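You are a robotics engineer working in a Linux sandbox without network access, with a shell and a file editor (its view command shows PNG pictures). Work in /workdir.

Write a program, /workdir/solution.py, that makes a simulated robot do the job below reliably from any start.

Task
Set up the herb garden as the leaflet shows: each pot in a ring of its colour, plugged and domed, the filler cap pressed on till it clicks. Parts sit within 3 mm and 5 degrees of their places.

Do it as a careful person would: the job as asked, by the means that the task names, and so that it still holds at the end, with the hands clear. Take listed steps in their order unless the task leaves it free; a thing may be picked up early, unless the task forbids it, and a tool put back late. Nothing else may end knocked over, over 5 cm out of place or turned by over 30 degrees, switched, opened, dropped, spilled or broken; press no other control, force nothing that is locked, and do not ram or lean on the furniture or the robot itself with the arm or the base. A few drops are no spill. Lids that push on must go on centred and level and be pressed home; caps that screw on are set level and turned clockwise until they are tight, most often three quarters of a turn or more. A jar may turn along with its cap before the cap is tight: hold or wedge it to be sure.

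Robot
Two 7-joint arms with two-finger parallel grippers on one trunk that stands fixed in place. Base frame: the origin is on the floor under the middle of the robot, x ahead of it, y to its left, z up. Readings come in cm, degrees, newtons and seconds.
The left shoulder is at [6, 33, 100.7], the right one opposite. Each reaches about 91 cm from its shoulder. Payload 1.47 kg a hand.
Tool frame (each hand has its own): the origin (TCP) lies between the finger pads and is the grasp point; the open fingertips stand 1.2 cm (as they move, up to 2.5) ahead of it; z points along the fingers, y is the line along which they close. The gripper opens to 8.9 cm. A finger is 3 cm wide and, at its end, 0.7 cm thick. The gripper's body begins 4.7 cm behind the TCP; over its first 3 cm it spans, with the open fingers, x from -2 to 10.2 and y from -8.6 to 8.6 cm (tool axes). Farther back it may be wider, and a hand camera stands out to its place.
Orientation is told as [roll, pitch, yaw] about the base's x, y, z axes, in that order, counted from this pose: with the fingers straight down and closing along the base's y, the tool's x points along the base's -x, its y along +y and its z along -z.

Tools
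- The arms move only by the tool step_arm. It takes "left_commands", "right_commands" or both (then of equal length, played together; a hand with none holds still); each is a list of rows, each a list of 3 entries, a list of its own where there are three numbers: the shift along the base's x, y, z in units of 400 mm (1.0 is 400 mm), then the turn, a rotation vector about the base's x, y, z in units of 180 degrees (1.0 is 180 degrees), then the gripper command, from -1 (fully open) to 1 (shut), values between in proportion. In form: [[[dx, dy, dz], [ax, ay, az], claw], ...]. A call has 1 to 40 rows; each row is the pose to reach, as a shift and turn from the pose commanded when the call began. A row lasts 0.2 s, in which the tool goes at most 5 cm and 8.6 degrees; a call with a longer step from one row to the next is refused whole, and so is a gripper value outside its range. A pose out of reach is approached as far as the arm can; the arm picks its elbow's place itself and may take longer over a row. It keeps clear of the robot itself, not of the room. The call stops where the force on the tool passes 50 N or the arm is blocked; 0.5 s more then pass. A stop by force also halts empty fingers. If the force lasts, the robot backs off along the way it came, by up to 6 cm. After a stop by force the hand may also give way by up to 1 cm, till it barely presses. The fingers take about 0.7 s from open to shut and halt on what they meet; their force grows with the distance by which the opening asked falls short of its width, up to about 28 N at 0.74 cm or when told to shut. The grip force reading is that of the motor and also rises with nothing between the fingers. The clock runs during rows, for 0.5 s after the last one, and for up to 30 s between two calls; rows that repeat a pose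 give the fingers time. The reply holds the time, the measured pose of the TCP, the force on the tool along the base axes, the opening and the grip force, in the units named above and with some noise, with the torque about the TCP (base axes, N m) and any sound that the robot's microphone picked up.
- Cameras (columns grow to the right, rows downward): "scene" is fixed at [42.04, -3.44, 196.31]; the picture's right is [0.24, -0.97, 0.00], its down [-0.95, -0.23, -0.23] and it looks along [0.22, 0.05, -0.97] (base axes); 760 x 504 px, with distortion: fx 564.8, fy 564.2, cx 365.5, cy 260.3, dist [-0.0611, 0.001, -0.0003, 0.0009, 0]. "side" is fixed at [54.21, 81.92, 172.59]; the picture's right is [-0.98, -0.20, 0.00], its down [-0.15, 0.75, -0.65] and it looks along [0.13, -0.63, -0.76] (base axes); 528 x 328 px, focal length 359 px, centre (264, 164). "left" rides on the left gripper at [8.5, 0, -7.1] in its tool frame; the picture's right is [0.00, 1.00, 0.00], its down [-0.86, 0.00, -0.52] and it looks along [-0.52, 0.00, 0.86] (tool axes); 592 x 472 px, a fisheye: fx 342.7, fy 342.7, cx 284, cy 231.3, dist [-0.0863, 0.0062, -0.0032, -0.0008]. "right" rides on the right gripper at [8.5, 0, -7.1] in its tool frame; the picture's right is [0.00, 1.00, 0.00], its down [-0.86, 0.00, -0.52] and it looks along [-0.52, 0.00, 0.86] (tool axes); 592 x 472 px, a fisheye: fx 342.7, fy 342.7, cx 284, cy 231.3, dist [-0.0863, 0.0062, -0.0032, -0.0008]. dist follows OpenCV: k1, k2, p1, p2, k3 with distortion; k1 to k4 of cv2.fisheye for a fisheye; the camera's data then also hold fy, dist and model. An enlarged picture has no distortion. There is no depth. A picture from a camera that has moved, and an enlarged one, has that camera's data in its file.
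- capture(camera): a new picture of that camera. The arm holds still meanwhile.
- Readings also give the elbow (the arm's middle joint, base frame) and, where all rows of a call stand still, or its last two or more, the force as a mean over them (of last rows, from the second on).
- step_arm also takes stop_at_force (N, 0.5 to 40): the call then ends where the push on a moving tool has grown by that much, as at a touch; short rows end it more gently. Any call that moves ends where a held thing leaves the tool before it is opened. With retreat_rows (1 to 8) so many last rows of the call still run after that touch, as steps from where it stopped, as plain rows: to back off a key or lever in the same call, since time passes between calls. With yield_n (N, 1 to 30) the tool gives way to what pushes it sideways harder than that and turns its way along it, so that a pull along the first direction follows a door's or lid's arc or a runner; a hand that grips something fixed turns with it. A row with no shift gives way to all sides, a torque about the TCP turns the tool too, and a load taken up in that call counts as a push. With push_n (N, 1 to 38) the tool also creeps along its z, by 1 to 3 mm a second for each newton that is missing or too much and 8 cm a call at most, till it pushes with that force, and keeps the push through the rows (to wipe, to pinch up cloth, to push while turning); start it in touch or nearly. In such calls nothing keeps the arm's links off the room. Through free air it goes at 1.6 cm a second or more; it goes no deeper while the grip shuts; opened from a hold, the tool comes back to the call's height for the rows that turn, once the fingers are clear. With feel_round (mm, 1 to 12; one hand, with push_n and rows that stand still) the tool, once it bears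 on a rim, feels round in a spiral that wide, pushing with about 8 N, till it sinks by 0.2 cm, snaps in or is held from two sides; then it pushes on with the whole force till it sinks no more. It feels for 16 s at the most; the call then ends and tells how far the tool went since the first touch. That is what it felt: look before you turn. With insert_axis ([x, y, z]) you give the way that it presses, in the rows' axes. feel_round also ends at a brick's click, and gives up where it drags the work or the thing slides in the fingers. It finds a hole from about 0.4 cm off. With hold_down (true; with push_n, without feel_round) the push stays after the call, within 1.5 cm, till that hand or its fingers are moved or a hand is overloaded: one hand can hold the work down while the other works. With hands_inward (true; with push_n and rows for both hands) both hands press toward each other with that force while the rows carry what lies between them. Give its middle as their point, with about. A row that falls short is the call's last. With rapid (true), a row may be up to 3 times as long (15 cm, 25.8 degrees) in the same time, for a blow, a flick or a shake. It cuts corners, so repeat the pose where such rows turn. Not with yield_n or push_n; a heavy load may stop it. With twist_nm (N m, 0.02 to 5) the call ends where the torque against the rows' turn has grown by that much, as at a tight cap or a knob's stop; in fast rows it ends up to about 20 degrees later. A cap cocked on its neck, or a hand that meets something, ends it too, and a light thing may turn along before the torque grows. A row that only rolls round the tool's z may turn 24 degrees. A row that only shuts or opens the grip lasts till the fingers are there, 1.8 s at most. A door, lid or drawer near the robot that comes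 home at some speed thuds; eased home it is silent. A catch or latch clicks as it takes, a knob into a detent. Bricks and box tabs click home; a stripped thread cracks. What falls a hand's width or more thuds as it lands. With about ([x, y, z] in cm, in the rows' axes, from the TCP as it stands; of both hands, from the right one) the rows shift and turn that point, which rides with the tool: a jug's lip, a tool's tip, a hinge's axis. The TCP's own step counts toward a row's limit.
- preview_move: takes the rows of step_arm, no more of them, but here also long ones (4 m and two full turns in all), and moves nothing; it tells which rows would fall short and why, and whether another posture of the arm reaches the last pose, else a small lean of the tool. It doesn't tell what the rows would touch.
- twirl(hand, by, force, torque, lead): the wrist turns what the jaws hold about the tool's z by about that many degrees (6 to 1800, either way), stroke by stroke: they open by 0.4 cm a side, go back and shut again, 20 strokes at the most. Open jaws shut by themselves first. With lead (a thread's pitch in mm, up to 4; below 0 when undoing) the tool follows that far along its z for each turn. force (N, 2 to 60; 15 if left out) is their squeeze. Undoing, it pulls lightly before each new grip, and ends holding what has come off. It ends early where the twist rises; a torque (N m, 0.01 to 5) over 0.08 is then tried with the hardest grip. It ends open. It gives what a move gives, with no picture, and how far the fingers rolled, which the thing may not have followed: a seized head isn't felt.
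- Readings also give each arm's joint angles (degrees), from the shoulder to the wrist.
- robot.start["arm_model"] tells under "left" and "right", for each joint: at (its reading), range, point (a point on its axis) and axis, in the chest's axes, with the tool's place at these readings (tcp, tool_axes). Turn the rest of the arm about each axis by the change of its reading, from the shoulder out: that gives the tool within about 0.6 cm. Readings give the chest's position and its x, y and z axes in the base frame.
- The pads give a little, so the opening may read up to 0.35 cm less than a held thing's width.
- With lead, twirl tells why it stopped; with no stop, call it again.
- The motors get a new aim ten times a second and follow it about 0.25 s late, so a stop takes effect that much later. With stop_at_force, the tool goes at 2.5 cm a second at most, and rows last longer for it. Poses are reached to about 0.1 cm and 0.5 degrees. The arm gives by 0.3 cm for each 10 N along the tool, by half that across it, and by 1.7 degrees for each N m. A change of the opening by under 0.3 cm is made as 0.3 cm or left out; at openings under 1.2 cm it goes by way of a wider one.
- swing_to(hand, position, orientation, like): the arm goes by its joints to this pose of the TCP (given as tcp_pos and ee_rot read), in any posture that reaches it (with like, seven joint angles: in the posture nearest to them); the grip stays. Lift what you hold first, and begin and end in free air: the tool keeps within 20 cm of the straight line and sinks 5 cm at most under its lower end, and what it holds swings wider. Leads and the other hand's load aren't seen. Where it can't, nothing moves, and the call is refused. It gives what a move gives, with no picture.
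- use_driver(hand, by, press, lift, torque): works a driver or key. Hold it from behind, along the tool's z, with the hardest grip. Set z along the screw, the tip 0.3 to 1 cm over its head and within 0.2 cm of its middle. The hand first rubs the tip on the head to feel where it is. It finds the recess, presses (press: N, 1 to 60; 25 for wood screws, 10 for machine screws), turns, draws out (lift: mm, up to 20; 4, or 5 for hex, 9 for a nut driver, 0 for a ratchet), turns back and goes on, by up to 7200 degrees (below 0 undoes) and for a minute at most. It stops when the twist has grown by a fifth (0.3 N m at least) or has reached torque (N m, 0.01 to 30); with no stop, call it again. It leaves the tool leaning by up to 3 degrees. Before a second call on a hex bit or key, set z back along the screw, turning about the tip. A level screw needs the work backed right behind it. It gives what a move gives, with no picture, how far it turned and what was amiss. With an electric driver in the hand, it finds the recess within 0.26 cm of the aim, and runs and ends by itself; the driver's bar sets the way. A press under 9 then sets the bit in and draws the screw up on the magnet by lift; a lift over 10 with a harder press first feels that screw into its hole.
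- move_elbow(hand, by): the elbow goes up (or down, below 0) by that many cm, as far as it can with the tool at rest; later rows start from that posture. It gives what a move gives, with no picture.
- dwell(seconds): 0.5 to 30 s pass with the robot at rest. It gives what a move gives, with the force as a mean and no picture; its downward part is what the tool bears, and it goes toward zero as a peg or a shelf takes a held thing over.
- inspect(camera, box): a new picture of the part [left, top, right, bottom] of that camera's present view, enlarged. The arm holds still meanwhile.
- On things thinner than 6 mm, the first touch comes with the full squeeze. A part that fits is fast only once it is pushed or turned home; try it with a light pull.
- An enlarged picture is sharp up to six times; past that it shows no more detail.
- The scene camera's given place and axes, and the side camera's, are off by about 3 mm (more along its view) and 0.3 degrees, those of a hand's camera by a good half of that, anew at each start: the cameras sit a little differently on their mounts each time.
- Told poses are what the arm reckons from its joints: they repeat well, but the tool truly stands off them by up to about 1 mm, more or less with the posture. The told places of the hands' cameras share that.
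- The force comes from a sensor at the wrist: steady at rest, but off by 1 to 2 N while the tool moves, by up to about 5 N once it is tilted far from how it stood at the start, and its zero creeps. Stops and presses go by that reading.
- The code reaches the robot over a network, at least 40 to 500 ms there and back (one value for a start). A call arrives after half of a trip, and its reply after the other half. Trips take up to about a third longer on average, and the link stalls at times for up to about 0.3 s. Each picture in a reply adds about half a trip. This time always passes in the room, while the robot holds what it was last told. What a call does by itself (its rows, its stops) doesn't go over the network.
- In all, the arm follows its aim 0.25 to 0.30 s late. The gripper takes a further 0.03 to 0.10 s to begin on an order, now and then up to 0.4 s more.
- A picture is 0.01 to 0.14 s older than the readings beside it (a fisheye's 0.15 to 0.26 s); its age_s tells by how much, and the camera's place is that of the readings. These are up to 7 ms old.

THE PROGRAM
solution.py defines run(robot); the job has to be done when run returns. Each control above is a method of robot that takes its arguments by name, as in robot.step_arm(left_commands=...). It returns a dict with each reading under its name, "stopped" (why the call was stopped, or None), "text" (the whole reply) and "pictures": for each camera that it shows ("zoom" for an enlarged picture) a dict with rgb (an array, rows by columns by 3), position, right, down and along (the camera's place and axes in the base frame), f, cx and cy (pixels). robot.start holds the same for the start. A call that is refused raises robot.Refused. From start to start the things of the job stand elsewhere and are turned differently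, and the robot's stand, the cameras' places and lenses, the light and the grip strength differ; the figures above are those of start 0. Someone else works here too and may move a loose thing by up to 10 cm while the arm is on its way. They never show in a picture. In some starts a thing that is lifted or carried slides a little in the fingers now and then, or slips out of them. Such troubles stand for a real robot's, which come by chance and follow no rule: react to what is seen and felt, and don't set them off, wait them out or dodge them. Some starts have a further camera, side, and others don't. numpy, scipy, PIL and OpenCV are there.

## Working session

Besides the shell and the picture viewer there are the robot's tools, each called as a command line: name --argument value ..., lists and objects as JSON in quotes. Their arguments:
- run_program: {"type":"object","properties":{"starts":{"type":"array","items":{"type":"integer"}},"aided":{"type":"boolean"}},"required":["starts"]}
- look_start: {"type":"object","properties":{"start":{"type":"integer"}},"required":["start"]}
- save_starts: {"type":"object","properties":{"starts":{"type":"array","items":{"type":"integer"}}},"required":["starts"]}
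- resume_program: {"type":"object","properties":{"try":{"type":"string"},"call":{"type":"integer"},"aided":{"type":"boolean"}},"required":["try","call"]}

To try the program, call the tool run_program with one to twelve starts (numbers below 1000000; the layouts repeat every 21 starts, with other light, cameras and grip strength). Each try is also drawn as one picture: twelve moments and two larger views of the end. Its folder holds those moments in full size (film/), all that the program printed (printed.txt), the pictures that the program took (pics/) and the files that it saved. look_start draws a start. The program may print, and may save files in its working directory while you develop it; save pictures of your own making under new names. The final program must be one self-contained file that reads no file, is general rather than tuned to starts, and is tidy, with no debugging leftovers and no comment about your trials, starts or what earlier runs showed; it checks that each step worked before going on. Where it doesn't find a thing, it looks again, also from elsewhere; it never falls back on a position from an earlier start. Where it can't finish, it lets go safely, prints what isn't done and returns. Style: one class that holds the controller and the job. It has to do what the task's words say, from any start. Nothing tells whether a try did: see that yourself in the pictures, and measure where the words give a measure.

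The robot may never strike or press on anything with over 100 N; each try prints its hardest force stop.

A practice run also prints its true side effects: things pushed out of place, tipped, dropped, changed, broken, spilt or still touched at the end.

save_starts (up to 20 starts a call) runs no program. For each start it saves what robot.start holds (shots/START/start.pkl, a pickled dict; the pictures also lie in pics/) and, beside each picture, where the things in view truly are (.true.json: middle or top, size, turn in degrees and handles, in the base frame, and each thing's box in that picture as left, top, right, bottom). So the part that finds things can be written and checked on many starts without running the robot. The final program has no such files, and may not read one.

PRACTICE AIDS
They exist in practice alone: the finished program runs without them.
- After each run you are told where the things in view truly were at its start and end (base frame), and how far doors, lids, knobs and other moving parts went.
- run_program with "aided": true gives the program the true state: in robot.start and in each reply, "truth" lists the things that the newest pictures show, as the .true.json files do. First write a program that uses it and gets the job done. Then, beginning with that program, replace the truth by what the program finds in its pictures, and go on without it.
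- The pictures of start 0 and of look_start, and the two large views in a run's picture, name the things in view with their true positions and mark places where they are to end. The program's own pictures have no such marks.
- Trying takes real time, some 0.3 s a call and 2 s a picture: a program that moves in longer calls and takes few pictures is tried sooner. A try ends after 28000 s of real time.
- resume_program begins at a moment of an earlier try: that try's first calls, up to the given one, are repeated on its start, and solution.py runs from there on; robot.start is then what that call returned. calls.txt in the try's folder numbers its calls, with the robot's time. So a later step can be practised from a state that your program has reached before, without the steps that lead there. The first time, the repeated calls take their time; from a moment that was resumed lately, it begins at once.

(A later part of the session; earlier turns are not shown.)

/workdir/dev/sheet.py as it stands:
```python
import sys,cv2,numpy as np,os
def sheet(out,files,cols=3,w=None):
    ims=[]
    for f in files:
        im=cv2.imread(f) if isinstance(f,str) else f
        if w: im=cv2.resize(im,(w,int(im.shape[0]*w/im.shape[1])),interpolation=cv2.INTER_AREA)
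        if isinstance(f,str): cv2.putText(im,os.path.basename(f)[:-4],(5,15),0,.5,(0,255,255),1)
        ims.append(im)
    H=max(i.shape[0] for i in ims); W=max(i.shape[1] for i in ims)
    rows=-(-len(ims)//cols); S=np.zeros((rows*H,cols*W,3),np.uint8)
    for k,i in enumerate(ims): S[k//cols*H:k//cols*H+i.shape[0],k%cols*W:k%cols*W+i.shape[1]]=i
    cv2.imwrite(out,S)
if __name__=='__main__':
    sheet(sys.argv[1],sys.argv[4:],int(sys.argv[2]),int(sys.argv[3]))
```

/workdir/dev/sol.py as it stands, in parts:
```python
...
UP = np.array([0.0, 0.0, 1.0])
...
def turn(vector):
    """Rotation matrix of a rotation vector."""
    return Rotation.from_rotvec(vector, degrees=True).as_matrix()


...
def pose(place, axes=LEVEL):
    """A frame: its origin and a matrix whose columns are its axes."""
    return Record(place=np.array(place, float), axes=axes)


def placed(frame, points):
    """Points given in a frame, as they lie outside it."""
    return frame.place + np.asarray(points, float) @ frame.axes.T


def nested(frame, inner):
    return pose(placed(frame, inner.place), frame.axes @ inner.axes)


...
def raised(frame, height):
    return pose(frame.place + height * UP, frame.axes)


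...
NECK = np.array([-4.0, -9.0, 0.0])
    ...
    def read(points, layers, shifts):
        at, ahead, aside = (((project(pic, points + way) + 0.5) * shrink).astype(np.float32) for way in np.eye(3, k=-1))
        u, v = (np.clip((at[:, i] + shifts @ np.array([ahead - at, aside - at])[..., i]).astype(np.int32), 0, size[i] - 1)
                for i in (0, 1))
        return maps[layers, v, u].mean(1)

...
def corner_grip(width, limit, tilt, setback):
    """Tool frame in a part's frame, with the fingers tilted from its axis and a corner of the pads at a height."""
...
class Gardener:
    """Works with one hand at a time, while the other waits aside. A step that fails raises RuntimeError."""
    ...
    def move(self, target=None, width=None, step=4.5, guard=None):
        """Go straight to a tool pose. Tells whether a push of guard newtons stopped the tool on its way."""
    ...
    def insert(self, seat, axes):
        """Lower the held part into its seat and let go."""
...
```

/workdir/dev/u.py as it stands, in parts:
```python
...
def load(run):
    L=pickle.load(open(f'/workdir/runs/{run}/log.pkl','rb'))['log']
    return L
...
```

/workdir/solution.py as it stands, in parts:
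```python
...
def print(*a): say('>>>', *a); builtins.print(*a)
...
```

```bash
cd /workdir; sed -n 420,740p dev/sol.py
```

```text
CAMERA = np.array([8.5, 0.0, -7.1])
SIGHT = np.array([-0.52, 0.0, 0.854])
SPINS = [pose([0, 0, 0], turn(spin * UP)) for spin in range(0, 360, 10)]


def tool_of(readings, hand):
    return pose(readings[hand + "_tcp_pos"],
                Rotation.from_euler("xyz", readings[hand + "_ee_rot"], degrees=True).as_matrix() @ FINGERS_DOWN)


def tool_axes(azimuth, tilt):
    """Tool axes with the fingers tilted from straight down toward the azimuth, and the camera on that side."""
    return leaning(azimuth, -tilt) @ np.diag([1.0, -1.0, -1.0])


def bearing(hand, place):
    """Azimuth of a place as seen from the shoulder."""
    x, y, _ = place - SHOULDERS[hand]
    return np.degrees(np.arctan2(y, x))


def station(hand, azimuth):
    """A tool pose close to the robot, high up and short of the table."""
    return pose(SHOULDERS[hand] + 41 * heading(azimuth) + 7 * UP, tool_axes(azimuth, 30))


def in_reach(hand, tool):
    x, y, z = placed(inverse(tool), SHOULDERS[hand])
    return np.hypot(z + 24.7, np.hypot(x, y) - 7.6) < 64.0


def strain(hand, tool):
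    """How awkward a tool pose is for the arm; infinite if it can't work there."""
    if tool.axes[2, 2] > -0.3 or not (in_reach(hand, tool) and in_reach(hand, raised(tool, 9))):
        return np.inf
    swivel = angle_of(tool.axes[:, 1] @ heading(bearing(hand, tool.place) - 90))
    return 0.01 * swivel if swivel < 150 else np.inf


def fingertip(width):
    """How far the fingers reach past the tool's origin at an opening."""
    return np.interp(width, [3.2, 4.3, 5.2, 7.0, 8.9], [2.35, 2.3, 2.15, 1.8, 1.2])


def finger_blocks(width):
    """Boxes of points round the fingers and their links, in the tool's frame."""
    tip, side = fingertip(width), width / 2
    finger = [block((-1.5, 1.5), (side, side + 0.73), (tip - 3.9, tip - 0.1), 0.8),
              block((-0.8, 0.8), (side + 0.73, side + 1.3), (tip - 3.9, tip - 0.8), 0.8),
              block((-1.0, 1.0), (side + 0.5, side + 1.9), (tip - 5.1, tip - 3.9), 1.5),
              block((-1.2, 1.2), (side + 1.9, side + 3.4), (tip - 6.5, tip - 5.3), 1.6),
              block((-1.2, 1.2), (side + 3.4, min(side + 4.8, 8.6)), (tip - 8.0, tip - 6.5), 1.6)]
    return finger + [points * [1, -1, 1] for points in finger]


def hand_points(width):
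    """Points of the fingers, the gripper's body, the wrist and the camera, in the tool's frame."""
    return np.vstack(finger_blocks(width) + [block((-2.0, 2.7), (-5.2, 5.2), (-7.0, -4.7), 2.4),
                                             block((-5.9, -3.3), (-3.0, 3.0), (-12.2, -8.2), 3.0),
                                             block((6.0, 11.0), (-2.5, 2.5), (-10.0, -6.0), 3.0)])


def open_fingers(width):
    """The exact shape of the wide open fingertips, in the tool's frame."""
    arc = np.linspace(0, np.pi / 2, 4)
    half = np.array([(side * (breadth - 0.3 + 0.3 * np.sin(a)), width / 2 + depth, z)
                     for depth, tip, breadth in ((0, 1.12, 1.446), (0.233, 1.229, 1.565), (0.726, 1.229, 1.565))
                     for side in (-1, 1) for a in arc for z in (tip - 0.3 + 0.3 * np.cos(a), tip - 3.9)])
    return Record(bodies=[half, half * [1, -1, 1]], outline="dark", count=120, marks=[], middle=(0, 0, 0))


def corner_grip(width, limit, tilt, setback):
    """Tool frame in a part's frame, with the fingers tilted from its axis and a corner of the pads at a height."""
    axes = tool_axes(0, tilt)
    sine, cosine = axes[0, 2], -axes[2, 2]
    way = 1 if cosine > 0 else -1
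    corners = lattice([-1.25, 1.25], [0], [fingertip(width) - 0.3]) @ axes.T
    corner = corners[np.argmin(way * corners[:, 2])]
    return pose(np.array([-np.sign(sine) * setback, 0, limit + 0.3 * way]) - corner, axes)


def clearance(points, posts):
    """Least distance of some points from some upright posts (rows of x, y, radius, top and the top's rounding)."""
    rounding = posts[:, 4]
    out = np.linalg.norm(points[:, None, :2] - posts[:, :2], axis=2) - posts[:, 2] + rounding
    over = points[:, 2:] - posts[:, 3] + rounding
    return (np.hypot(np.maximum(out, 0), np.maximum(over, 0)) + np.minimum(np.maximum(out, over), 0) - rounding).min()


def post_of(thing):
    """The upright post that holds a round part."""
    points, middle = placed(thing, surface_of(thing.kind)), middle_of(thing)
    rounding = {"pot": 0.6, "dome": 1.4}.get(thing.kind, 0.0)
    return [*middle[:2], np.linalg.norm(points[:, :2] - middle[:2], axis=1).max(), points[:, 2].max(), rounding]


def row(start, end, share, width):
    """A row of step_arm that goes a share of the way between two tool poses."""
    return [(share * (end.place - start.place) / 40).tolist(), (share * turn_between(start.axes, end.axes) / 180).tolist(),
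            float(np.clip(1 - 2 * width / WIDEST, -1, 1))]


class Gardener:
    """Works with one hand at a time, while the other waits aside. A step that fails raises RuntimeError."""

    def __init__(self, robot):
        self.robot = robot
        self.readings = robot.start
        self.hand = None
        self.aim = None
        self.width = WIDEST
        self.load = None
        self.camera_errors = {}
        self.table = TABLE_HEIGHT
        self.garden = None
        self.rails = None
        self.seats = []
        self.parts = []
        self.spots = []
        self.doubts = []

    # ------------------------------------------------------------ moving

    def tool(self):
        return tool_of(self.readings, self.hand)

    def opening(self):
        return self.readings[self.hand + "_width"]

    def move(self, target=None, width=None, step=4.5, guard=None):
        """Go straight to a tool pose. Tells whether a push of guard newtons stopped the tool on its way."""
        target = target or self.aim
        self.width = self.width if width is None else width
        count = int(max(np.linalg.norm(target.place - self.aim.place) / step,
                        np.linalg.norm(turn_between(self.aim.axes, target.axes)) / 8)) + 1
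        rows = [row(self.aim, target, min(i / count, 1), self.width) for i in range(1, count + 2)]
        self.readings = self.robot.step_arm(**{self.hand + "_commands": rows}, **({"stop_at_force": guard} if guard else {}))
        stopped = self.readings["stopped"]
        short = np.linalg.norm(self.tool().place - target.place) > 1.5
        self.aim = self.tool() if stopped or short else target
        if self.load and (self.opening() < self.load.width - 0.3 or "left the tool" in (stopped or "")):
            kind, self.load = self.load.part.kind, None
            raise RuntimeError(f"the {kind} slipped out of the fingers")
        if (stopped and not guard) or (short and not stopped):
            raise RuntimeError(f"the {self.hand} hand didn't get where it was sent")
        return bool(stopped)

    def route(self, start, end, load=None):
        """Tool poses that lead up, across and down from one to another, clear of what stands between them."""
        stops = [start, end]
        way = end.place[:2] - start.place[:2]
        if np.linalg.norm(turn_between(start.axes, end.axes)) > 80:
            halfway = (start.place + end.place) / 2
            stops.insert(1, pose(halfway, tool_axes(bearing(self.hand, halfway), 30)))
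        points, top = hand_points(WIDEST if load is None else load.width), self.table + 12.5
        if load:
            points = np.vstack([points, placed(load.hold, surface_of(load.part.kind))])
            posts = self.posts(without=load.part)
            along = np.clip((posts[:, :2] - start.place[:2]) @ way / (way @ way + 1e-9), 0, 1)
            gap = np.linalg.norm(posts[:, :2] - start.place[:2] - along[:, None] * way, axis=1) - posts[:, 2]
            top = posts[gap < (SHAPES[load.part.kind].radius + 4 if len(stops) == 2 else 15), 3].max() + 1.6
        hang = max(-(points @ (turn(share * turn_between(a.axes, b.axes)) @ a.axes)[2]).min()
                   for a, b in zip(stops, stops[1:]) for share in np.linspace(0, 1, 5))
        return [raised(stop, max(0, top + hang - stop.place[2])) for stop in stops] + [end]

    def travel(self, target, width=None):
        for i, stop in enumerate(self.route(self.aim, target, self.load)):
            if np.linalg.norm(stop.place - self.aim.place) > 0.2 or not np.allclose(stop.axes, self.aim.axes) or i == 1:
                self.move(stop, width if i else None)

    def swing(self, azimuth):
        """Go to a station by the joints, into the plain posture with the elbow up."""
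        target = station(self.hand, azimuth)
        orientation = Rotation.from_matrix(target.axes @ FINGERS_DOWN).as_euler("xyz", degrees=True)
        self.readings = self.robot.swing_to(hand=self.hand, position=target.place.tolist(), orientation=orientation.tolist(),
                                            like=[float(azimuth if self.hand == "right" else -azimuth), 20, 0, 110, 0, 30, 0])
        self.aim = self.tool() if self.readings["stopped"] else target

    def park(self):
        """Take the working hand out of the way and out of the fixed camera's view."""
        if self.hand:
            if apart(self.aim.place, SHOULDERS[self.hand]) > 42 and self.aim.place[2] < 105:
                self.travel(station(self.hand, bearing(self.hand, self.aim.place)), WIDEST)
            self.swing(46 if self.hand == "left" else -46)
            if self.hand not in self.camera_errors:
                self.calibrate()
            self.hand = None

    def use(self, hand, toward):
        """Make a hand the working one, and straighten its arm if it has wound itself up."""
        joints = self.readings[hand + "_joint angles"]
        if hand != self.hand or abs(joints[2]) > 65 or abs(joints[4]) > 85:
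            self.park()
            self.hand, self.width = hand, WIDEST
            self.swing(bearing(hand, toward))

    # ------------------------------------------------------------ looking

    def enlarge(self, camera, centre, half):
        """An enlarged picture of what lies within half of a centre."""
        first = self.robot.start["pictures"][camera]
        if camera in SHOULDERS:
            centre = placed(nested(tool_of(self.robot.start, camera), inverse(self.tool())), centre)
        corners = centre + lattice([-half, half], [-half, half], [0])[:, :2] @ [first["right"], first["down"]]
        pixels = np.clip(project(first, corners), 0, first["rgb"].shape[1::-1]).astype(int)
        box = pixels.min(0).tolist() + pixels.max(0).tolist()
        return prepared(self.robot.inspect(camera=camera, box=box)["pictures"]["zoom"])

    def calibrate(self):
        """Learn how the hand's camera sits on its mount from where it sees the fingers."""
        self.move(width=WIDEST)
        tool = self.tool()
        pic = self.enlarge(self.hand, tool.place, 6.0)
        pic["clear"][int(project(pic, placed(tool, [0, 4.4, -0.9]))[1]):] = 0
        seen = fit([pic], open_fingers(self.opening()), tool, leeway(0.5, 0.5), 0.7)
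        if seen.match > 0.4:
            self.camera_errors[self.hand] = (tool.place - seen.place) @ tool.axes

    def look(self, centre, half):
        """A picture from the working hand, with the hand itself left out."""
        pic, tool = self.enlarge(self.hand, centre, half), self.tool()
        pic["position"] = pic["position"] + tool.axes @ self.camera_errors.get(self.hand, np.zeros(3))
        body = lattice([2.8, -20], [-9, 9], [-4.6])
        return masked(pic, [placed(tool, points * [1.1, 1, 1] + [0, 0, 0.15]) for points in finger_blocks(self.opening() - 0.1) + [body]])

    def look_from(self, centre, half, distance, back=0.0, least_tilt=30):
        """Go to where the hand's camera is a distance from a centre, as nearly over it as can be, and look."""
        azimuth = bearing(self.hand, centre)
        for tilt in range(least_tilt, 76, 5):
            axes = tool_axes(azimuth, tilt)
            tool = pose(centre - axes @ (distance * SIGHT + CAMERA), axes)
            tool = raised(tool, max(0, self.table + 15 - tool.place[2]))
            if in_reach(self.hand, tool):
                self.travel(pose(tool.place - back * heading(azimuth), axes), WIDEST)
                return self.look(centre, half)
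        raise RuntimeError("the place to look at is out of reach")

    def nearest_hand(self, place):
        return min(SHOULDERS, key=lambda hand: apart(place, SHOULDERS[hand]) - 10 * (hand == self.hand))

    def overviews(self, big, by_hand):
        """Yields pictures that cover the table between them, each with the centre and half the width of its patch."""
        tiles = lattice([60, 84], np.arange(-54, 67, 24), [self.table + 2])
        if by_hand:
            for centre in tiles[np.argsort(tiles[:, 1], kind="stable")]:
                self.use("left" if centre[1] > 0 else "right", centre)
                yield self.look_from(centre, 30 if big else 17, 50, least_tilt=60), centre, 12
        elif big:
            self.park()
            yield prepared(self.robot.capture(camera="scene")["pictures"]["scene"]), tiles.mean(0), 60
        else:
            self.park()
            for centre in tiles:
                yield self.enlarge("scene", centre, 17), centre, 12

    def examine(self, thing, stances, freedom):
        """Measure a thing from two sides. Gives the frame that the pictures bear out best, and the pictures."""
        shape, middle = SHAPES[thing.kind], middle_of(thing)
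        pics = [self.look_from(middle, shape.radius + 5, 21 + shape.radius, back) for back in (8, 0)]
        return self.identify(pics, thing, stances, freedom), pics

    def identify(self, pics, thing, stances, freedom):
        shape = SHAPES[thing.kind]
        tries = search(pics[-1], shape, [thing.colour] if thing.colour else shape.colours, middle_of(thing), 3.5, stances)
        frames = [fit(pics, shape, frame, freedom, 0.6) for frame in tries[:min(2 * len(stances), 14)]]
        return max(frames, key=lambda frame: frame.support * frame.match, default=Record(match=0.0, support=0.0))

    def find_large(self, kind, heights, known=None):
        """Measure the tank or the deck: where it is thought to be, else where some camera finds it."""
        shape = SHAPES[kind]
        stances = [(self.table + height, turn(yaw * UP)) for height in heights for yaw in range(-30, 31, 3)]
        for source in ("memory", "scene", "hand")[known is None:]:
            tries = [known] if source == "memory" else sorted(
                (frame for pic, centre, half in self.overviews(True, source == "hand")
                 for frame in search(pic, shape, shape.colours, centre, half, stances)), key=lambda frame: -frame.score)
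            for guess in tries[:1] + [frame for frame in tries if apart(frame.place, tries[0].place) > 6][:1]:
                thing = Record(kind=kind, colour=None, place=guess.place, axes=guess.axes)
                self.use(self.nearest_hand(thing.place + [0, 15, 0]), thing.place)
                seen, pics = self.examine(thing, stances, leeway(1, 1, 4 if kind == "deck" else 0, 3))
                if seen.match > 0.5:
                    thing.place, thing.axes = seen.place, seen.axes
                    return thing, pics
        raise RuntimeError(f"the {kind} can't be found")

    def survey(self, by_hand=False):
        """List the loose parts that are still needed. Where upright ones don't suffice, look for fallen ones."""
        views = list(self.overviews(False, by_hand))
        self.parts = []
        for kind, colour in dict.fromkeys((seat.kind, seat.colour) for seat in self.seats if not seat.filled):
            need = sum(seat.kind == kind and seat.colour == colour and not seat.filled for seat in self.seats)
            floors = self.table + TRAY_FLOOR, self.garden.place[2]
            found = self.spot_parts(views, kind, colour, [(floors[0], LEVEL)])
            if sum(part.quality > 0.35 for part in found) < need:
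                found = self.spot_parts(views, kind, colour, [resting(kind, floor, axes) for floor in floors
                                                              for axes in [LEVEL] + upset_axes()])
            self.parts += found[:need]

    def spot_parts(self, views, kind, colour, stances):
        """What looks like loose parts of one sort in some overviews, the likeliest first."""
        shape, found = SHAPES[kind], []
        seated = [middle_of(thing) for thing in self.seated() if thing.kind == kind]
        for pic, centre, half in views:
            tried = []
            for frame in search(pic, shape, [colour], centre, half + 1, stances):
                middle = placed(frame, shape.middle)
                if len(tried) < 14 and frame.score > 0.4 and all(apart(middle, other) > 2.5 for other in tried + seated):
                    tried.append(middle)
                    seen = fit([pic], shape, frame, leeway(0.4, 0.05, 8 * (lean_of(frame) > 1)))
                    doubts = sum(other == kind and apart(middle, place) < 2.5 for other, place in self.doubts)
                    found.append(Record(kind=kind, colour=colour, place=seen.place, axes=seen.axes, doubts=doubts,
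                                        quality=frame.score * seen.match * 0.6**doubts))
        parts = []
        for part in sorted(found, key=lambda part: -part.quality):
            if part.quality > 0.12 and all(apart(middle_of(part), middle_of(other)) > 2.5 for other in parts):
                parts.append(part)
        return parts

    def measure(self, part):
        """Find out just how a loose part stands or lies."""
        shape, thought = SHAPES[part.kind], middle_of(part)
        on_deck = (np.abs(placed(inverse(self.garden), thought) - [0, 1.75, 0])[:2] < [9, 14]).all()
```

```bash
cd /workdir; sed -n 740,1060p dev/sol.py
```

```text
        on_deck = (np.abs(placed(inverse(self.garden), thought) - [0, 1.75, 0])[:2] < [9, 14]).all()
        floor = self.garden.place[2] if on_deck else self.table + TRAY_FLOOR
        seen, pics = self.examine(part, [resting(part.kind, floor, LEVEL)], leeway(0.5, 0.7, 6))
        if seen.match < 0.6 or lean_of(seen) > 6 or lean_of(part) > 6:
            floors = [floor, floor + 1.5, floor - 1.5] if on_deck else [floor]
            seen = self.identify(pics, part, [resting(part.kind, z, axes) for z in floors for axes in [LEVEL] + upset_axes()],
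                                 leeway(0.5, 1.0, 12, 12))
        if seen.match < 0.45:
            raise RuntimeError(f"the {part.kind} isn't where it was seen")
        if lean_of(seen) < 6:
            seen = fit(pics, shape, pose(placed(seen, shape.middle) - shape.middle), leeway(0.3, 0.4), 0.2)
        part.place, part.axes = seen.place, seen.axes
        error = (middle_of(part) - thought) * [1, 1, 0]
        if np.linalg.norm(error) < 2:
            for other in self.parts:
                other.place = other.place + error * (other is not part)

    def refit_garden(self, pic):
        """Follow the small shifts of the light tank. Tells whether the picture shows it where it was."""
        things = self.seated()
        covers = [placed(thing, body) for thing in things for body in SHAPES[thing.kind].bodies[thing.kind == "pot":]]
        if self.load:
            covers += [placed(nested(self.tool(), self.load.hold), 1.1 * surface_of(self.load.part.kind))]
        seen = fit([masked(pic, covers)], SHAPES["deck"], self.garden, leeway(0.3, 0, 0, 0.4), 0.5)
        if seen.match > 0.4:
            self.garden = pose(seen.place, seen.axes)
        return seen.match > 0.4

    # ------------------------------------------------------------ planning

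    def seat_frame(self, seat):
        return pose(placed(self.garden, seat.at))

    def seated(self):
        return [Record(kind=seat.kind, **vars(self.seat_frame(seat))) for seat in self.seats if seat.filled]

    def posts(self, without=None):
        """All that is known to stand on the table, and the table itself, as upright posts."""
        posts = [[70, 0, 500, self.table, 0]] + [post_of(thing) for thing in self.parts + self.seated() if thing is not without]
        if self.garden:
            deck = self.garden.place[2]
            posts += [[*at[:2], 3.4, deck, 0] for at in placed(self.garden, lattice([-5.2, 0, 5.2], np.linspace(-8.7, 12.2, 5), [0]))]
            posts += [[*self.garden.place[:2], 1.05, deck + 2.8, 0]] * bool(self.seats)
        return np.array(posts)

    def spin_costs(self, hand, frame, grip, width, without):
        """What it costs to have the tool in a grip on a part in a frame, for each spin round the part's axis."""
        posts = self.posts(without)
        gap = np.linalg.norm(posts[:, :2] - frame.place[:2], axis=1)
        posts = posts[(gap - posts[:, 2] < 14) & ((gap > 0.9) | (posts[:, 2] > 3))]
        points, costs = hand_points(width), []
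        for spin in SPINS:
            tool = nested(nested(frame, spin), grip)
            cost = strain(hand, tool)
            if cost < np.inf:
                room = clearance(placed(tool, points), posts)
                cost += 4 * max(0, 0.7 - room) + 15 * max(0, -room) if room > -0.4 else np.inf
            costs.append(cost)
        return np.array(costs)

    def plans(self, part, goals):
        """Ways to bring a part into one of some frames (each with its cost), the best first."""
        data, plans = GRIPS[part.kind], []
        tilts = range(20, 61, 5) if lean_of(part) < 6 else [t for t in range(-165, 170, 10) if not 75 < abs(t) < 105]
        for hand, tilt, setback in ((h, t, s) for h in SHOULDERS for t in tilts for s in data.setbacks):
            if abs(tilt) > 90 and not data.foot:
                continue
            width, limit = data.top if abs(tilt) < 90 else data.foot
            slant = np.radians(tilt)
            grip = corner_grip(width, limit, tilt, setback + 0.7 * (abs(np.cos(slant)) - abs(np.sin(slant))))
            taking = self.spin_costs(hand, part, grip, width + 1.5, part)
            for cost, goal in goals if taking.min() < np.inf else []:
                leaving = self.spin_costs(hand, goal, grip, width + 0.7, part)
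                i, j = [np.argmin(taking + leaving)] * 2 if part.kind == "deck" else (taking.argmin(), leaving.argmin())
                cost += taking[i] + leaving[j] + 0.02 * min(abs(tilt - 30), 40) + 0.3 * setback + 0.4 * (hand != self.hand)
                if cost < np.inf:
                    plans.append(Record(cost=cost, hand=hand, width=width, grip=nested(SPINS[i], grip), end=nested(goal, SPINS[j - i])))
        return sorted(plans, key=lambda plan: plan.cost)

    def stopovers(self, part, seat):
        """Frames in which a part may be left for a better grip: places that parts have been taken from."""
        posts, target, goals = self.posts(part)[1:], self.seat_frame(seat).place, []
        hand = min(SHOULDERS, key=lambda hand: apart(target, SHOULDERS[hand]))
        free = [spot for spot in self.spots if (np.linalg.norm(posts[:, :2] - spot.place[:2], axis=1) - posts[:, 2]).min() > 3.5]

        def cost_of(spot):
            return 0.03 * apart(spot.place, part.place) + 0.3 * max(0, apart(spot.place, SHOULDERS[hand]) - 75) + 2 * (spot.kind != part.kind)

        for spot in sorted(free, key=cost_of)[:3]:
            goals.append((10 + cost_of(spot), pose(spot.place)))
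            for side in (-100, 100) if lean_of(part) > 40 else ():
                height, axes = resting(part.kind, spot.place[2], leaning(bearing(hand, spot.place) + side, 90))
                goals.append((20 + cost_of(spot), pose([*(spot.place - axes @ SHAPES[part.kind].middle)[:2], height], axes)))
        return goals

    def choose(self, part, goals):
        """The best plan that the arm can follow all the way."""
        for plan in self.plans(part, goals)[:12]:
            self.use(plan.hand, part.place)
            taking, leaving = nested(part, plan.grip), nested(plan.end, plan.grip)
            load = Record(part=part, hold=inverse(plan.grip), width=plan.width)
            stops = [self.aim] + self.route(self.aim, taking) + self.route(taking, leaving, load)
            rows = [row(self.aim, pose(a.place + share * (b.place - a.place), turn(share * turn_between(a.axes, b.axes)) @ a.axes),
                        1, self.width) for a, b in zip(stops, stops[1:]) for share in (1 / 3, 2 / 3, 1)]
            if "every row is in reach" in self.robot.preview_move(**{self.hand + "_commands": rows})["text"]:
                return plan
        raise RuntimeError(f"there is no way to take the {part.kind} as it lies")

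    # ------------------------------------------------------------ handling

    def take(self, part, plan):
        tool = nested(part, plan.grip)
        self.travel(raised(tool, 3 if lean_of(part) < 6 else 5), plan.width + 1.5)
        if self.move(tool, step=0.5, guard=5) and self.tool().place[2] > tool.place[2] + 0.5:
            raise RuntimeError(f"the fingers met something on their way to the {part.kind}")
        self.move(width=plan.width - GRIPS[part.kind].squeeze)
        if not -0.35 < self.opening() - plan.width < (0.3 if lean_of(part) < 6 else 1.2):
            self.move(width=plan.width + 1.5)
            raise RuntimeError(f"the fingers missed the {part.kind}")
        hold = nested(inverse(self.tool()), part)
        hold.place[1] = 0
        self.load = Record(part=part, hold=hold, width=self.opening(), origin=pose(part.place, part.axes))
        if lean_of(part) < 6 and part.place[2] < self.table + 1 and all(apart(part.place, spot.place) > 2 for spot in self.spots):
            self.spots.append(Record(kind=part.kind, place=part.place))

    def tool_for(self, frame):
        """The tool pose that brings the held part into a frame."""
        return nested(frame, inverse(self.load.hold))

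    def refit_hold(self, pic, freedom, reach):
        """Find out whether the held part has slid in the fingers."""
        tool = self.tool()
        seen = fit([pic], SHAPES[self.load.part.kind], nested(tool, self.load.hold), freedom, reach)
        if seen.match > 0.5:
            self.load.hold = nested(inverse(tool), seen)
        return seen.match > 0.5

    def lower(self, frame):
        """Lower the held part till it bears on something. Gives how far over the frame that was."""
        tool = self.tool_for(frame)
        self.move(raised(tool, -0.8), step=0.4, guard=4)
        return self.tool().place[2] - tool.place[2]

    def release(self):
        part, frame, width = self.load.part, nested(self.tool(), self.load.hold), self.load.width
        part.place, part.axes, self.load = frame.place, frame.axes, None
        self.move(width=width + 0.85)
        self.move(raised(self.aim, 6), step=2)

    def set_down(self, frame):
        self.travel(self.tool_for(raised(frame, 2)))
        self.lower(frame)
        self.release()

    def let_go(self):
        """After a mishap: put back what is still held, or failing that set it down on what lies below."""
        if self.load:
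            try:
                self.set_down(self.load.origin)
            except (RuntimeError, self.robot.Refused):
                if self.load:
                    self.move(raised(self.aim, self.table - self.aim.place[2]), step=1, guard=4)
                    self.release()

    def attempt(self, count, step, *arguments):
        """Repeat a step till it tells that it is done, at most count times."""
        for _ in range(count):
            try:
                if step(*arguments):
                    return True
            except (RuntimeError, self.robot.Refused) as trouble:
                print(f"Starting this step anew: {trouble}.")
                self.let_go()
                self.parts = []
        return False

    # ------------------------------------------------------------ the job

    def seat_deck(self):
        """Put the deck on the tank, low corner first, since it fits closely. Tells whether it sits there."""
        if self.rails:
            deck, _ = self.find_large("deck", [DECK_ON_RAILS, DECK_ON_TANK])
            if apart(deck.place, self.garden.place) < 24:
                self.take(deck, self.choose(deck, [(0, self.rails)]))
                self.set_down(self.rails)
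        self.garden, _ = self.find_large("tank", [DECK_ON_TANK], self.garden)
        self.table = self.garden.place[2] - DECK_ON_TANK
        deck, _ = self.find_large("deck", [DECK_ON_RAILS])
        self.rails = self.rails or pose(deck.place, deck.axes)
        self.take(deck, self.choose(deck, [(0, self.garden)]))

        def deck_at(inward, height, slant):
            axes = turn(slant * np.array([2.0, -3.2, 0.0]))
            return nested(self.garden, pose(DECK_CORNER + [inward, inward, height] - axes @ DECK_CORNER, axes))

        self.travel(self.tool_for(deck_at(0.35, 2.2, 1)))
        if not self.refit_hold(self.look(self.garden.place, 16), leeway(0.5, 0.3, 3, 5), 1.2):
            raise RuntimeError("the deck has turned too far in the fingers")
        self.move(self.tool_for(deck_at(0.35, 1.7, 1)), step=1)
        if self.move(self.tool_for(deck_at(0.35, 0.55, 1)), step=0.4, guard=5):
            raise RuntimeError("the deck met the tank's rim")
        self.move(self.tool_for(deck_at(-0.1, 0.55, 1)), step=0.15)
        self.move(self.tool_for(deck_at(-0.1, 0.55, 0)), step=0.2)
        if self.lower(self.garden) > 0.45:
            raise RuntimeError("the deck didn't sink into the tank")
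        self.release()
        deck, pics = self.find_large("deck", [DECK_ON_TANK], deck)
        if lean_of(deck) > 1 or abs(deck.place[2] - self.garden.place[2]) > 0.4 or apart(deck.place, self.garden.place) > 1:
            raise RuntimeError("the deck doesn't sit in the tank")
        self.garden = pose(deck.place, turn(turn_between(LEVEL, deck.axes) * UP))
        rings = [max(POT_COLOURS, key=lambda colour: colour_share(pics, placed(deck, circle(2.6, 0, at)), colour)) for at in RINGS]
        self.seats = [Record(kind=kind, colour=colour if kind == "pot" else SHAPES[kind].colours[0],
                             at=at + SEATS[kind][0] * UP, filled=False, searches=0)
                      for kind in SEATS for at, colour in ([(NECK, None)] if kind == "cap" else zip(RINGS, rings))]
        return True

    def fill(self, seat):
        """Bring a part to a seat, or at least to where it can be taken better. Tells whether it sits there."""
        def suitable():
            return [part for part in self.parts if (part.kind, part.colour) == (seat.kind, seat.colour)]

        if not suitable():
            seat.searches += 1
            self.survey()
            if not suitable() or seat.searches % 4 == 0:
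                self.survey(by_hand=True)
            if not suitable():
                raise RuntimeError(f"no {seat.kind} can be found")
        part = min(suitable(), key=lambda part: (part.doubts, -part.place[1]))
        self.doubts.append((part.kind, middle_of(part)))

        def goals():
            return [(0, self.seat_frame(seat))] * bool(lean_of(part) < 40) + self.stopovers(part, seat)

        rough = self.plans(part, goals()[:2]) if lean_of(part) < 6 else []
        self.use(rough[0].hand if rough else self.nearest_hand(part.place), part.place)
        self.measure(part)
        plan = self.choose(part, goals())
        self.take(part, plan)
        if apart(plan.end.place, self.seat_frame(seat).place) > 0.1:
            self.set_down(plan.end)
            return False
        self.insert(seat, plan.end.axes)
        seat.filled = self.sits(seat, self.look(middle_of(part), 9))
        if seat.filled:
            self.parts = [other for other in self.parts if other is not part]
        return seat.filled

    def insert(self, seat, axes):
        """Lower the held part into its seat and let go."""
        def frame(height):
            return pose(self.seat_frame(seat).place + height * UP, axes)

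        height = SEATS[seat.kind][1] - SEATS[seat.kind][0] + 1.3
        self.travel(self.tool_for(frame(height)))
        for _ in range(3):
            pic = self.look(frame(height).place, 10)
            if not self.refit_garden(pic):
                self.let_go()
                self.garden, _ = self.find_large("deck", [DECK_ON_TANK], self.garden)
                raise RuntimeError("the garden has been moved")
            self.refit_hold(pic, leeway((0.25, 0.03), 0.25, (1, 4), 1, self.tool().axes), 0.4)
            self.move(self.tool_for(frame(height - 0.5)), step=1)
            if self.lower(frame(0)) < 0.95:
                return self.release()
            self.move(self.tool_for(frame(height)), step=1)
        raise RuntimeError(f"the {seat.kind} doesn't go in")

    def sits(self, seat, pic):
        """Whether the picture shows a part in its seat."""
        frame, shape = self.seat_frame(seat), SHAPES[seat.kind]
        seen = fit([pic], Record(**dict(vars(shape), bodies=[])), frame, leeway(0.3, 0.3, 2))
        return seen.match > 0.45 and apart(seen.place, frame.place) < 0.35 and abs(seen.place[2] - frame.place[2]) < 0.9

    def press_cap(self):
        """Press the cap home with the shut fingers. Tells whether it clicked."""
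        frame, options = self.seat_frame(self.seats[-1]), []
        for hand in SHOULDERS:
            for tilt in range(20, 61, 5):
                grip = corner_grip(0, 1.9, tilt, 0)
                costs = self.spin_costs(hand, frame, grip, 0, None)
                options.append((costs.min() + 0.03 * tilt + 0.5 * (hand != self.hand), hand, nested(nested(frame, SPINS[costs.argmin()]), grip)))
        _, hand, tool = min(options, key=lambda option: option[0])
        self.use(hand, frame.place)
        self.travel(raised(tool, 2), 0)
        self.move(raised(tool, -0.5), step=0.25, guard=3)
        clicked = "click" in self.readings.get("heard", "")
        for _ in range(12):
            if clicked or self.readings[hand + "_wrist_force"][2] > 38:
                break
            self.move(raised(self.aim, -0.15))
            clicked = "click" in self.readings.get("heard", "")
        self.move(raised(self.aim, 6), step=2)
        return clicked

    def run(self):
        for self.hand in SHOULDERS:
            self.aim = self.tool()
            self.park()
        undone = []
        if self.attempt(5, self.seat_deck):
            for seat in self.seats:
                below = [other for other in self.seats if apart(other.at, seat.at) < 1 and other.at[2] < seat.at[2]]
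                if not (all(other.filled for other in below) and self.attempt(8, self.fill, seat)):
                    undone.append(f"a {seat.kind} is missing")
            if self.seats[-1].filled and not self.attempt(2, self.press_cap):
                undone.append("the cap didn't click")
        else:
            undone.append("the deck isn't on the tank, so nothing else is set up")
        self.park()
        print("Not done: " + "; ".join(undone) + "." if undone else "The herb garden is set up.")


def run(robot):
    Gardener(robot).run()
```

View /workdir/start0/pics/000_scene.png

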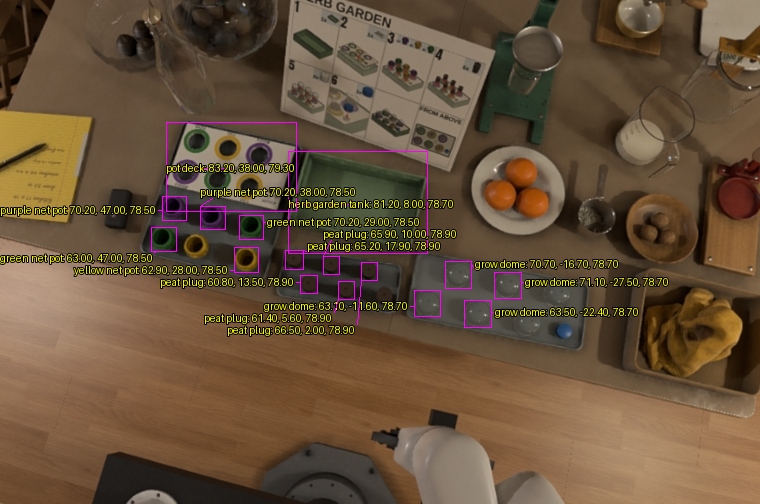

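```bash
cd /workdir; ls runs/010_start10 runs/010_start2; grep -n -E '^(==|>>>)' runs/010_start10/log.txt | grep -v -E '== (lower|identify)' | cut -c1-150 | head -150
```

```text
runs/010_start10:
calls.txt
film
film.png
log.pkl
log.txt
pics
printed.txt
solution.py

runs/010_start2:
calls.txt
film
film.png
log.pkl
log.txt
pics
printed.txt
solution.py
26:== choose [0.0s] deck left cost 0.55 az/tilt [(-10, 35), (-10, 35)] to [86.1, 11.2, 81.1] lean 0
55:>>> Starting this step anew: the deck doesn't sit in the tank.
64:== choose [0.0s] deck left cost 1.36 az/tilt [(0, 35), (0, 35)] to [88.1, 41.2, 78.2] lean 1
94:== choose [0.0s] deck left cost 0.55 az/tilt [(-10, 34), (-10, 35)] to [86.0, 11.2, 81.3] lean 0
123:>>> Starting this step anew: the deck doesn't sit in the tank.
132:== choose [0.0s] deck left cost 2.03 az/tilt [(-10, 30), (-10, 30)] to [88.1, 41.2, 78.2] lean 1
162:== choose [0.0s] deck left cost 0.55 az/tilt [(-10, 34), (-10, 35)] to [85.8, 11.2, 81.0] lean 0
204:== survey [4.9s] 
231:== choose [0.1s] pot left cost 0.97 az/tilt [(20, 40), (-10, 40)] to [89.6, 22.3, 77.9] lean 0
261:>>> Starting this step anew: the garden has been moved.
275:== survey [4.6s] 
302:== choose [0.1s] pot left cost 1.39 az/tilt [(0, 40), (-10, 40)] to [89.6, 22.4, 77.9] lean 0
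332:>>> Starting this step anew: the garden has been moved.
346:== survey [4.5s] 
373:== choose [0.1s] pot left cost 1.61 az/tilt [(20, 40), (-10, 40)] to [89.5, 22.3, 78.1] lean 0
396:== sits [0.0s] pot True
397:== fill [4.9s] green pot True
406:== choose [0.1s] pot left cost 0.63 az/tilt [(20, 30), (-10, 30)] to [81.8, 22.3, 78.2] lean 0
429:== sits [0.0s] pot True
430:== fill [0.4s] purple pot True
438:== choose [0.1s] pot left cost 1.39 az/tilt [(10, 40), (-10, 40)] to [89.6, 14.8, 78.1] lean 0
461:== sits [0.0s] pot True
462:== fill [0.4s] yellow pot True
471:== choose [0.2s] pot left cost 0.41 az/tilt [(0, 30), (-10, 30)] to [81.9, 14.8, 78.3] lean 0
494:== sits [0.0s] pot True
495:== fill [0.5s] green pot True
503:== choose [0.1s] pot left cost 1.48 az/tilt [(10, 50), (-20, 50)] to [89.5, 7.3, 78.2] lean 0
526:== sits [0.0s] pot True
527:== fill [0.4s] purple pot True
536:== choose [0.2s] pot left cost 0.36 az/tilt [(0, 35), (-20, 35)] to [81.9, 7.3, 78.3] lean 0
559:== sits [0.0s] pot True
560:== fill [0.5s] yellow pot True
568:== choose [0.2s] plug left cost 0.24 az/tilt [(-10, 40), (-10, 40)] to [89.7, 22.3, 78.4] lean 0
591:== sits [0.0s] plug True
592:== fill [0.5s] brown plug True
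600:== choose [0.3s] plug left cost 0.05 az/tilt [(-10, 30), (-10, 30)] to [81.8, 22.3, 78.6] lean 0
623:== sits [0.0s] plug True
624:== fill [0.6s] brown plug True
632:== choose [0.3s] plug left cost 0.27 az/tilt [(-10, 40), (-10, 40)] to [89.7, 14.8, 78.5] lean 0
655:== sits [0.0s] plug True
656:== fill [0.6s] brown plug True
664:== choose [0.3s] plug left cost 0.04 az/tilt [(-20, 30), (-10, 30)] to [81.9, 14.8, 78.6] lean 0
687:== sits [0.0s] plug True
688:== fill [0.7s] brown plug True
696:== choose [0.3s] plug left cost 0.44 az/tilt [(-20, 50), (-20, 50)] to [89.6, 7.3, 78.5] lean 0
719:== sits [0.0s] plug True
720:== fill [0.7s] brown plug True
728:== choose [0.3s] plug left cost 0.06 az/tilt [(-30, 30), (-20, 30)] to [81.9, 7.3, 78.7] lean 0
751:== sits [0.0s] plug True
752:== fill [0.7s] brown plug True
760:== choose [0.6s] dome left cost 0.32 az/tilt [(-30, 40), (-10, 40)] to [89.7, 22.3, 81.2] lean 0
783:== sits [0.0s] dome True
784:== fill [1.1s] pale dome True
792:== choose [0.6s] dome left cost 0.29 az/tilt [(-30, 34), (-10, 35)] to [81.9, 22.3, 81.3] lean 0
825:== sits [0.0s] dome True
826:== fill [1.4s] pale dome True
834:== choose [0.7s] dome left cost 0.56 az/tilt [(-38, 48), (0, 45)] to [89.7, 14.9, 81.2] lean 0
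857:== sits [0.0s] dome False
858:== fill [1.4s] pale dome False
866:== choose [0.3s] dome left cost 1.13 az/tilt [(20, 55), (10, 55)] to [89.8, 14.9, 81.2] lean 0
941:>>> Starting this step anew: the deck can't be found.
955:== survey [26.5s] 
968:>>> Starting this step anew: the dome isn't where it was seen.
983:== survey [25.0s] 
997:== choose [0.4s] dome left cost 0.43 az/tilt [(-10, 40), (-10, 40)] to [89.8, 14.9, 81.2] lean 0
1038:>>> Starting this step anew: the dome doesn't go in.
1064:== survey [25.5s] 
1077:>>> Starting this step anew: the dome isn't where it was seen.
1092:== survey [27.3s] 
1125:== survey [32.8s] 
1137:>>> Starting this step anew: the dome isn't where it was seen.
1152:== survey [28.3s] 
1165:>>> Starting this step anew: the dome isn't where it was seen.
1180:== survey [28.0s] 
1193:>>> Starting this step anew: the dome isn't where it was seen.
1208:== survey [31.9s] 
1221:>>> Starting this step anew: the dome isn't where it was seen.
1236:== survey [29.0s] 
1250:== choose [0.5s] dome left cost 0.15 az/tilt [(-10, 30), (-20, 30)] to [82.0, 14.8, 81.4] lean 0
1273:== sits [0.0s] dome True
1274:== fill [30.5s] pale dome True
1283:== choose [0.4s] dome left cost 1.25 az/tilt [(-40, 55), (-10, 55)] to [89.8, 7.3, 81.3] lean 0
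1306:== sits [0.0s] dome True
1307:== fill [1.2s] pale dome True
1316:== choose [0.5s] dome left cost 0.59 az/tilt [(-40, 45), (0, 45)] to [82.0, 7.4, 81.4] lean 0
1339:== sits [0.0s] dome False
1340:== fill [1.4s] pale dome False
1351:== choose [0.6s] dome right cost 0.48 az/tilt [(30, 40), (30, 40)] to [81.8, 7.3, 81.4] lean 0
1374:== sits [0.0s] dome False
1375:== fill [1.2s] pale dome False
1383:== choose [0.8s] dome right cost 22.12 az/tilt [(31, 72), (47, -15)] to [68.8, -5.9, 78.9] lean 90
1401:== fill [2.0s] pale dome False
1411:>>> Starting this step anew: the dome isn't where it was seen.
1426:== survey [29.1s] 
1437:>>> Starting this step anew: the dome isn't where it was seen.
1452:== survey [30.2s] 
1463:>>> Starting this step anew: the dome isn't where it was seen.
1478:== survey [30.8s] 
1490:== choose [0.5s] dome left cost 0.41 az/tilt [(-30, 30), (0, 30)] to [82.0, 7.4, 81.4] lean 0
1513:== sits [0.0s] dome True
1514:== fill [32.3s] pale dome True
1525:== choose [0.4s] cap right cost 1.26 az/tilt [(0, 55), (60, 55)] to [81.9, 2.0, 81.3] lean 0
1599:>>> Starting this step anew: the deck can't be found.
1613:== survey [4.2s] 
1623:== choose [0.3s] cap right cost 1.33 az/tilt [(0, 55), (60, 55)] to [81.9, 2.0, 81.3] lean 0
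1697:>>> Starting this step anew: the deck can't be found.
1711:== survey [7.3s] 
1722:== choose [0.3s] cap right cost 1.26 az/tilt [(0, 55), (60, 55)] to [81.9, 2.0, 81.3] lean 0
1796:>>> Starting this step anew: the deck can't be found.
1810:== survey [7.7s] 
1821:== choose [0.4s] cap right cost 1.26 az/tilt [(0, 55), (60, 55)] to [81.9, 2.0, 81.3] lean 0
1895:>>> Starting this step anew: the deck can't be found.
1909:== survey [7.1s] 
1938:== survey [6.4s] 
1950:== choose [0.3s] cap right cost 1.27 az/tilt [(0, 55), (60, 55)] to [81.9, 2.0, 81.3] lean 0
2029:>>> Starting this step anew: the deck can't be found.
2043:== survey [7.1s] 
2072:== survey [6.9s] 
2084:== choose [0.4s] cap right cost 2.46 az/tilt [(0, 55), (60, 55)] to [81.9, 2.0, 81.3] lean 0
2158:>>> Starting this step anew: the deck can't be found.
2172:== survey [7.0s] 
2201:== survey [5.9s] 
2213:== choose [0.3s] cap right cost 2.06 az/tilt [(0, 55), (60, 55)] to [81.9, 2.0, 81.3] lean 0
2287:>>> Starting this step anew: the deck can't be found.
2301:== survey [6.6s] 
2330:== survey [5.7s] 
2332:>>> Starting this step anew: no cap can be found.
2334:>>> Not done: a dome is missing; a cap is missing.
```

```bash
cd /workdir; tail -32 runs/010_start2/log.txt | cut -c1-220; tail -22 runs/010_start2/calls.txt | cut -c1-160
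```

```text
        held 
  lower<insert<fill r [72.4, 7.32, 84.69] w 3.07 18.6 F [-0.5, 0.4, -0.1] q [28, 62, -5, 49, 35, 56, -70] t 620.2 STOP stopped in row 5 (right hand): the force on the tool changed by as much as  
        held 
== lower [0.0s] dz 0.56
  release<insert<fill r [72.41, 7.32, 84.7] w 3.97 0.0 F [0.1, 0.4, -0.2] q [28, 62, -5, 49, 35, 56, -70] t 621.6  
  release<insert<fill r [72.4, 7.3, 90.63] w 3.97 0.1 F [0.2, 0.5, -0.3] q [27, 60, -6, 44, 32, 62, -66] t 623.4  
  PIC 102 fill<attempt<run right
    fit sits<fill<attempt cap m 1.00 n 24 moved [-0.03, -0.01, 0.03] [-0.1, -0.0, 0.0] 
== sits [0.0s] cap True
== fill [1.0s] blue cap True

  travel<press_cap<attempt r [72.67, 7.65, 90.41] w 0.0 22.7 F [0.1, 0.3, -0.8] q [46, 54, -26, 60, 26, 46, -10] t 626.3  
  travel<press_cap<attempt r [72.64, 7.68, 87.6] w 0.0 22.2 F [0.1, 0.2, -0.4] q [46, 55, -24, 62, 26, 42, -10] t 627.7  
  press_cap<attempt<run r [72.69, 7.68, 85.87] w 0.0 22.2 F [-0.2, -0.1, 0.4] q [47, 57, -26, 62, 29, 41, -12] t 630.7 STOP stopped in row 11 (right hand): the force on the tool changed by as much as 
  press_cap<attempt<run r [72.7, 7.68, 85.87] w 0.0 21.6 F [0.6, 0.2, 1.3] q [47, 57, -26, 62, 29, 41, -12] t 631.9  
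  press_cap<attempt<run r [72.72, 7.69, 85.86] w 0.0 21.7 F [-0.3, -0.3, 3.6] q [47, 57, -26, 62, 29, 41, -12] t 633.1  
  press_cap<attempt<run r [72.71, 7.68, 85.86] w 0.0 22.1 F [0.2, 0.4, 4.7] q [47, 57, -26, 62, 29, 41, -12] t 634.3  
  press_cap<attempt<run r [72.73, 7.71, 85.86] w 0.0 21.7 F [-1.1, -0.2, 6.9] q [46, 57, -26, 62, 29, 41, -12] t 635.5  
  press_cap<attempt<run r [72.73, 7.71, 85.85] w 0.0 22.2 F [-1.2, -0.2, 7.5] q [46, 57, -26, 62, 29, 41, -12] t 636.7  
  press_cap<attempt<run r [72.73, 7.72, 85.85] w 0.0 22.7 F [-2.0, -1.0, 9.7] q [46, 57, -26, 62, 29, 41, -12] t 637.9  
  press_cap<attempt<run r [72.74, 7.72, 85.85] w 0.0 22.1 F [-2.7, -1.2, 10.6] q [46, 57, -26, 62, 29, 40, -12] t 639.1  
  press_cap<attempt<run r [72.75, 7.73, 85.84] w 0.0 22.1 F [-3.9, -1.9, 12.6] q [46, 57, -26, 62, 29, 40, -12] t 640.3  
  press_cap<attempt<run r [72.76, 7.74, 85.83] w 0.0 21.9 F [-4.2, -2.0, 13.7] q [46, 57, -26, 62, 29, 40, -12] t 641.5  
  press_cap<attempt<run r [72.8, 7.75, 85.82] w 0.0 22.0 F [-4.6, -2.6, 15.5] q [46, 57, -26, 62, 29, 40, -12] t 642.6  
  press_cap<attempt<run r [72.83, 7.75, 85.81] w 0.0 22.3 F [-4.3, -2.8, 16.4] q [46, 57, -26, 62, 29, 40, -12] t 643.8  
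>>> Starting this step anew: the right hand didn't get where it was sent.
  travel<press_cap<attempt r [72.68, 7.65, 88.74] w 0.0 22.9 F [0.3, 0.2, -0.7] q [46, 55, -26, 61, 28, 44, -11] t 645.3  
>>> Starting this step anew: the right hand didn't get where it was sent.
  travel<park<run r [72.72, 7.66, 90.27] w 0.0 22.4 F [0.1, 0.2, -0.5] q [46, 54, -27, 60, 27, 46, -10] t 646.5  
  travel<park<run r [41.0, -11.65, 107.62] w 8.87 0.0 F [0.4, 0.2, -0.6] q [62, -40, -25, 141, -26, 48, 20] t 649.4  
  swing<park<run r [34.47, -62.5, 107.72] w 8.87 0.1 F [-0.3, -0.1, -0.6] q [-45, -36, -1, 142, -1, 43, 0] t 652.6  
>>> Not done: the cap didn't click.
418 620.2 s step_arm
419 621.6 s step_arm
420 623.4 s step_arm
421 623.7 s inspect
422 626.3 s step_arm
423 627.7 s step_arm
424 630.7 s step_arm
425 631.9 s step_arm
426 633.1 s step_arm
427 634.3 s step_arm
428 635.5 s step_arm
429 636.7 s step_arm
430 637.9 s step_arm
431 639.1 s step_arm
432 640.3 s step_arm
433 641.5 s step_arm
434 642.6 s step_arm
435 643.8 s step_arm
436 645.3 s step_arm
437 646.5 s step_arm
438 649.4 s step_arm
439 652.6 s swing_to
```

```bash
cd /workdir; cat > dev/x_press.py <<'EOF'
def run2(robot):
    g = Gardener(robot); g.hand = 'right'; g.aim = g.tool(); g.width = 3.97
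    import pickle
    tool0 = None
    cap = np.array([72.4, 7.32, 0])
    builtins.print(g.tool().place, [t['name'] for t in robot.start.get('truth', [])][:3])
    garden = pose(GARDEN_PLACE, GARDEN_AXES); g.garden = garden
    frame = pose(placed(garden, NECK + [0, 0, 0.1]))
    grip = corner_grip(0, 1.9, TILT, 0)
    tool = nested(nested(frame, pose([0, 0, 0], turn(AZ * UP))), grip)
    g.move(raised(tool, 5), 0); g.move(raised(tool, 2), 0)
    g.move(raised(tool, -0.5), step=0.25, guard=3)
    builtins.print('touch', g.tool().place, tool.place)
    for n in (12, 20, 28, 38):
        r = robot.step_arm(right_commands=[[[0, 0, 0], [0, 0, 0], 1]] * 8, push_n=n, insert_axis=[0, 0, -1])
        builtins.print(n, r['right_tcp_pos'], r['right_ee_rot'], r['right_wrist_force'], r['clock'], r.get('heard'), r['stopped']); 
        if n == 12: builtins.print(r['text'][:1500])
        g.readings = r
    r = robot.step_arm(right_commands=[[[0, 0, 0.02 * i], [0, 0, 0], 1] for i in range(1, 8)])
    builtins.print(r['right_tcp_pos'], r['right_ee_rot'], r['right_wrist_force'], r['clock'], r.get('heard'), r['stopped']); 
EOF
python3 - <<'EOF'
import sys; sys.path.insert(0,'/workdir/dev')
from u import *
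L=load('010_start2'); e=L[-1]; print(e['garden'])
s=open('/workdir/dev/sol.py').read()+"\nimport builtins\n"+f"GARDEN_PLACE=np.array({e['garden'].place.tolist()}); GARDEN_AXES=np.array({e['garden'].axes.tolist()}); TILT=40; AZ=40\n"+open('/workdir/dev/x_press.py').read()+"\nrun=run2\n"
open('/workdir/solution.py','w').write(s)
EOF
```

```text
namespace(place=array([76.5699573 , 16.46051115, 80.93615232]), axes=array([[ 0.99992035,  0.0126212 ,  0.        ],
       [-0.0126212 ,  0.99992035,  0.        ],
       [ 0.        ,  0.        ,  1.        ]]))
```

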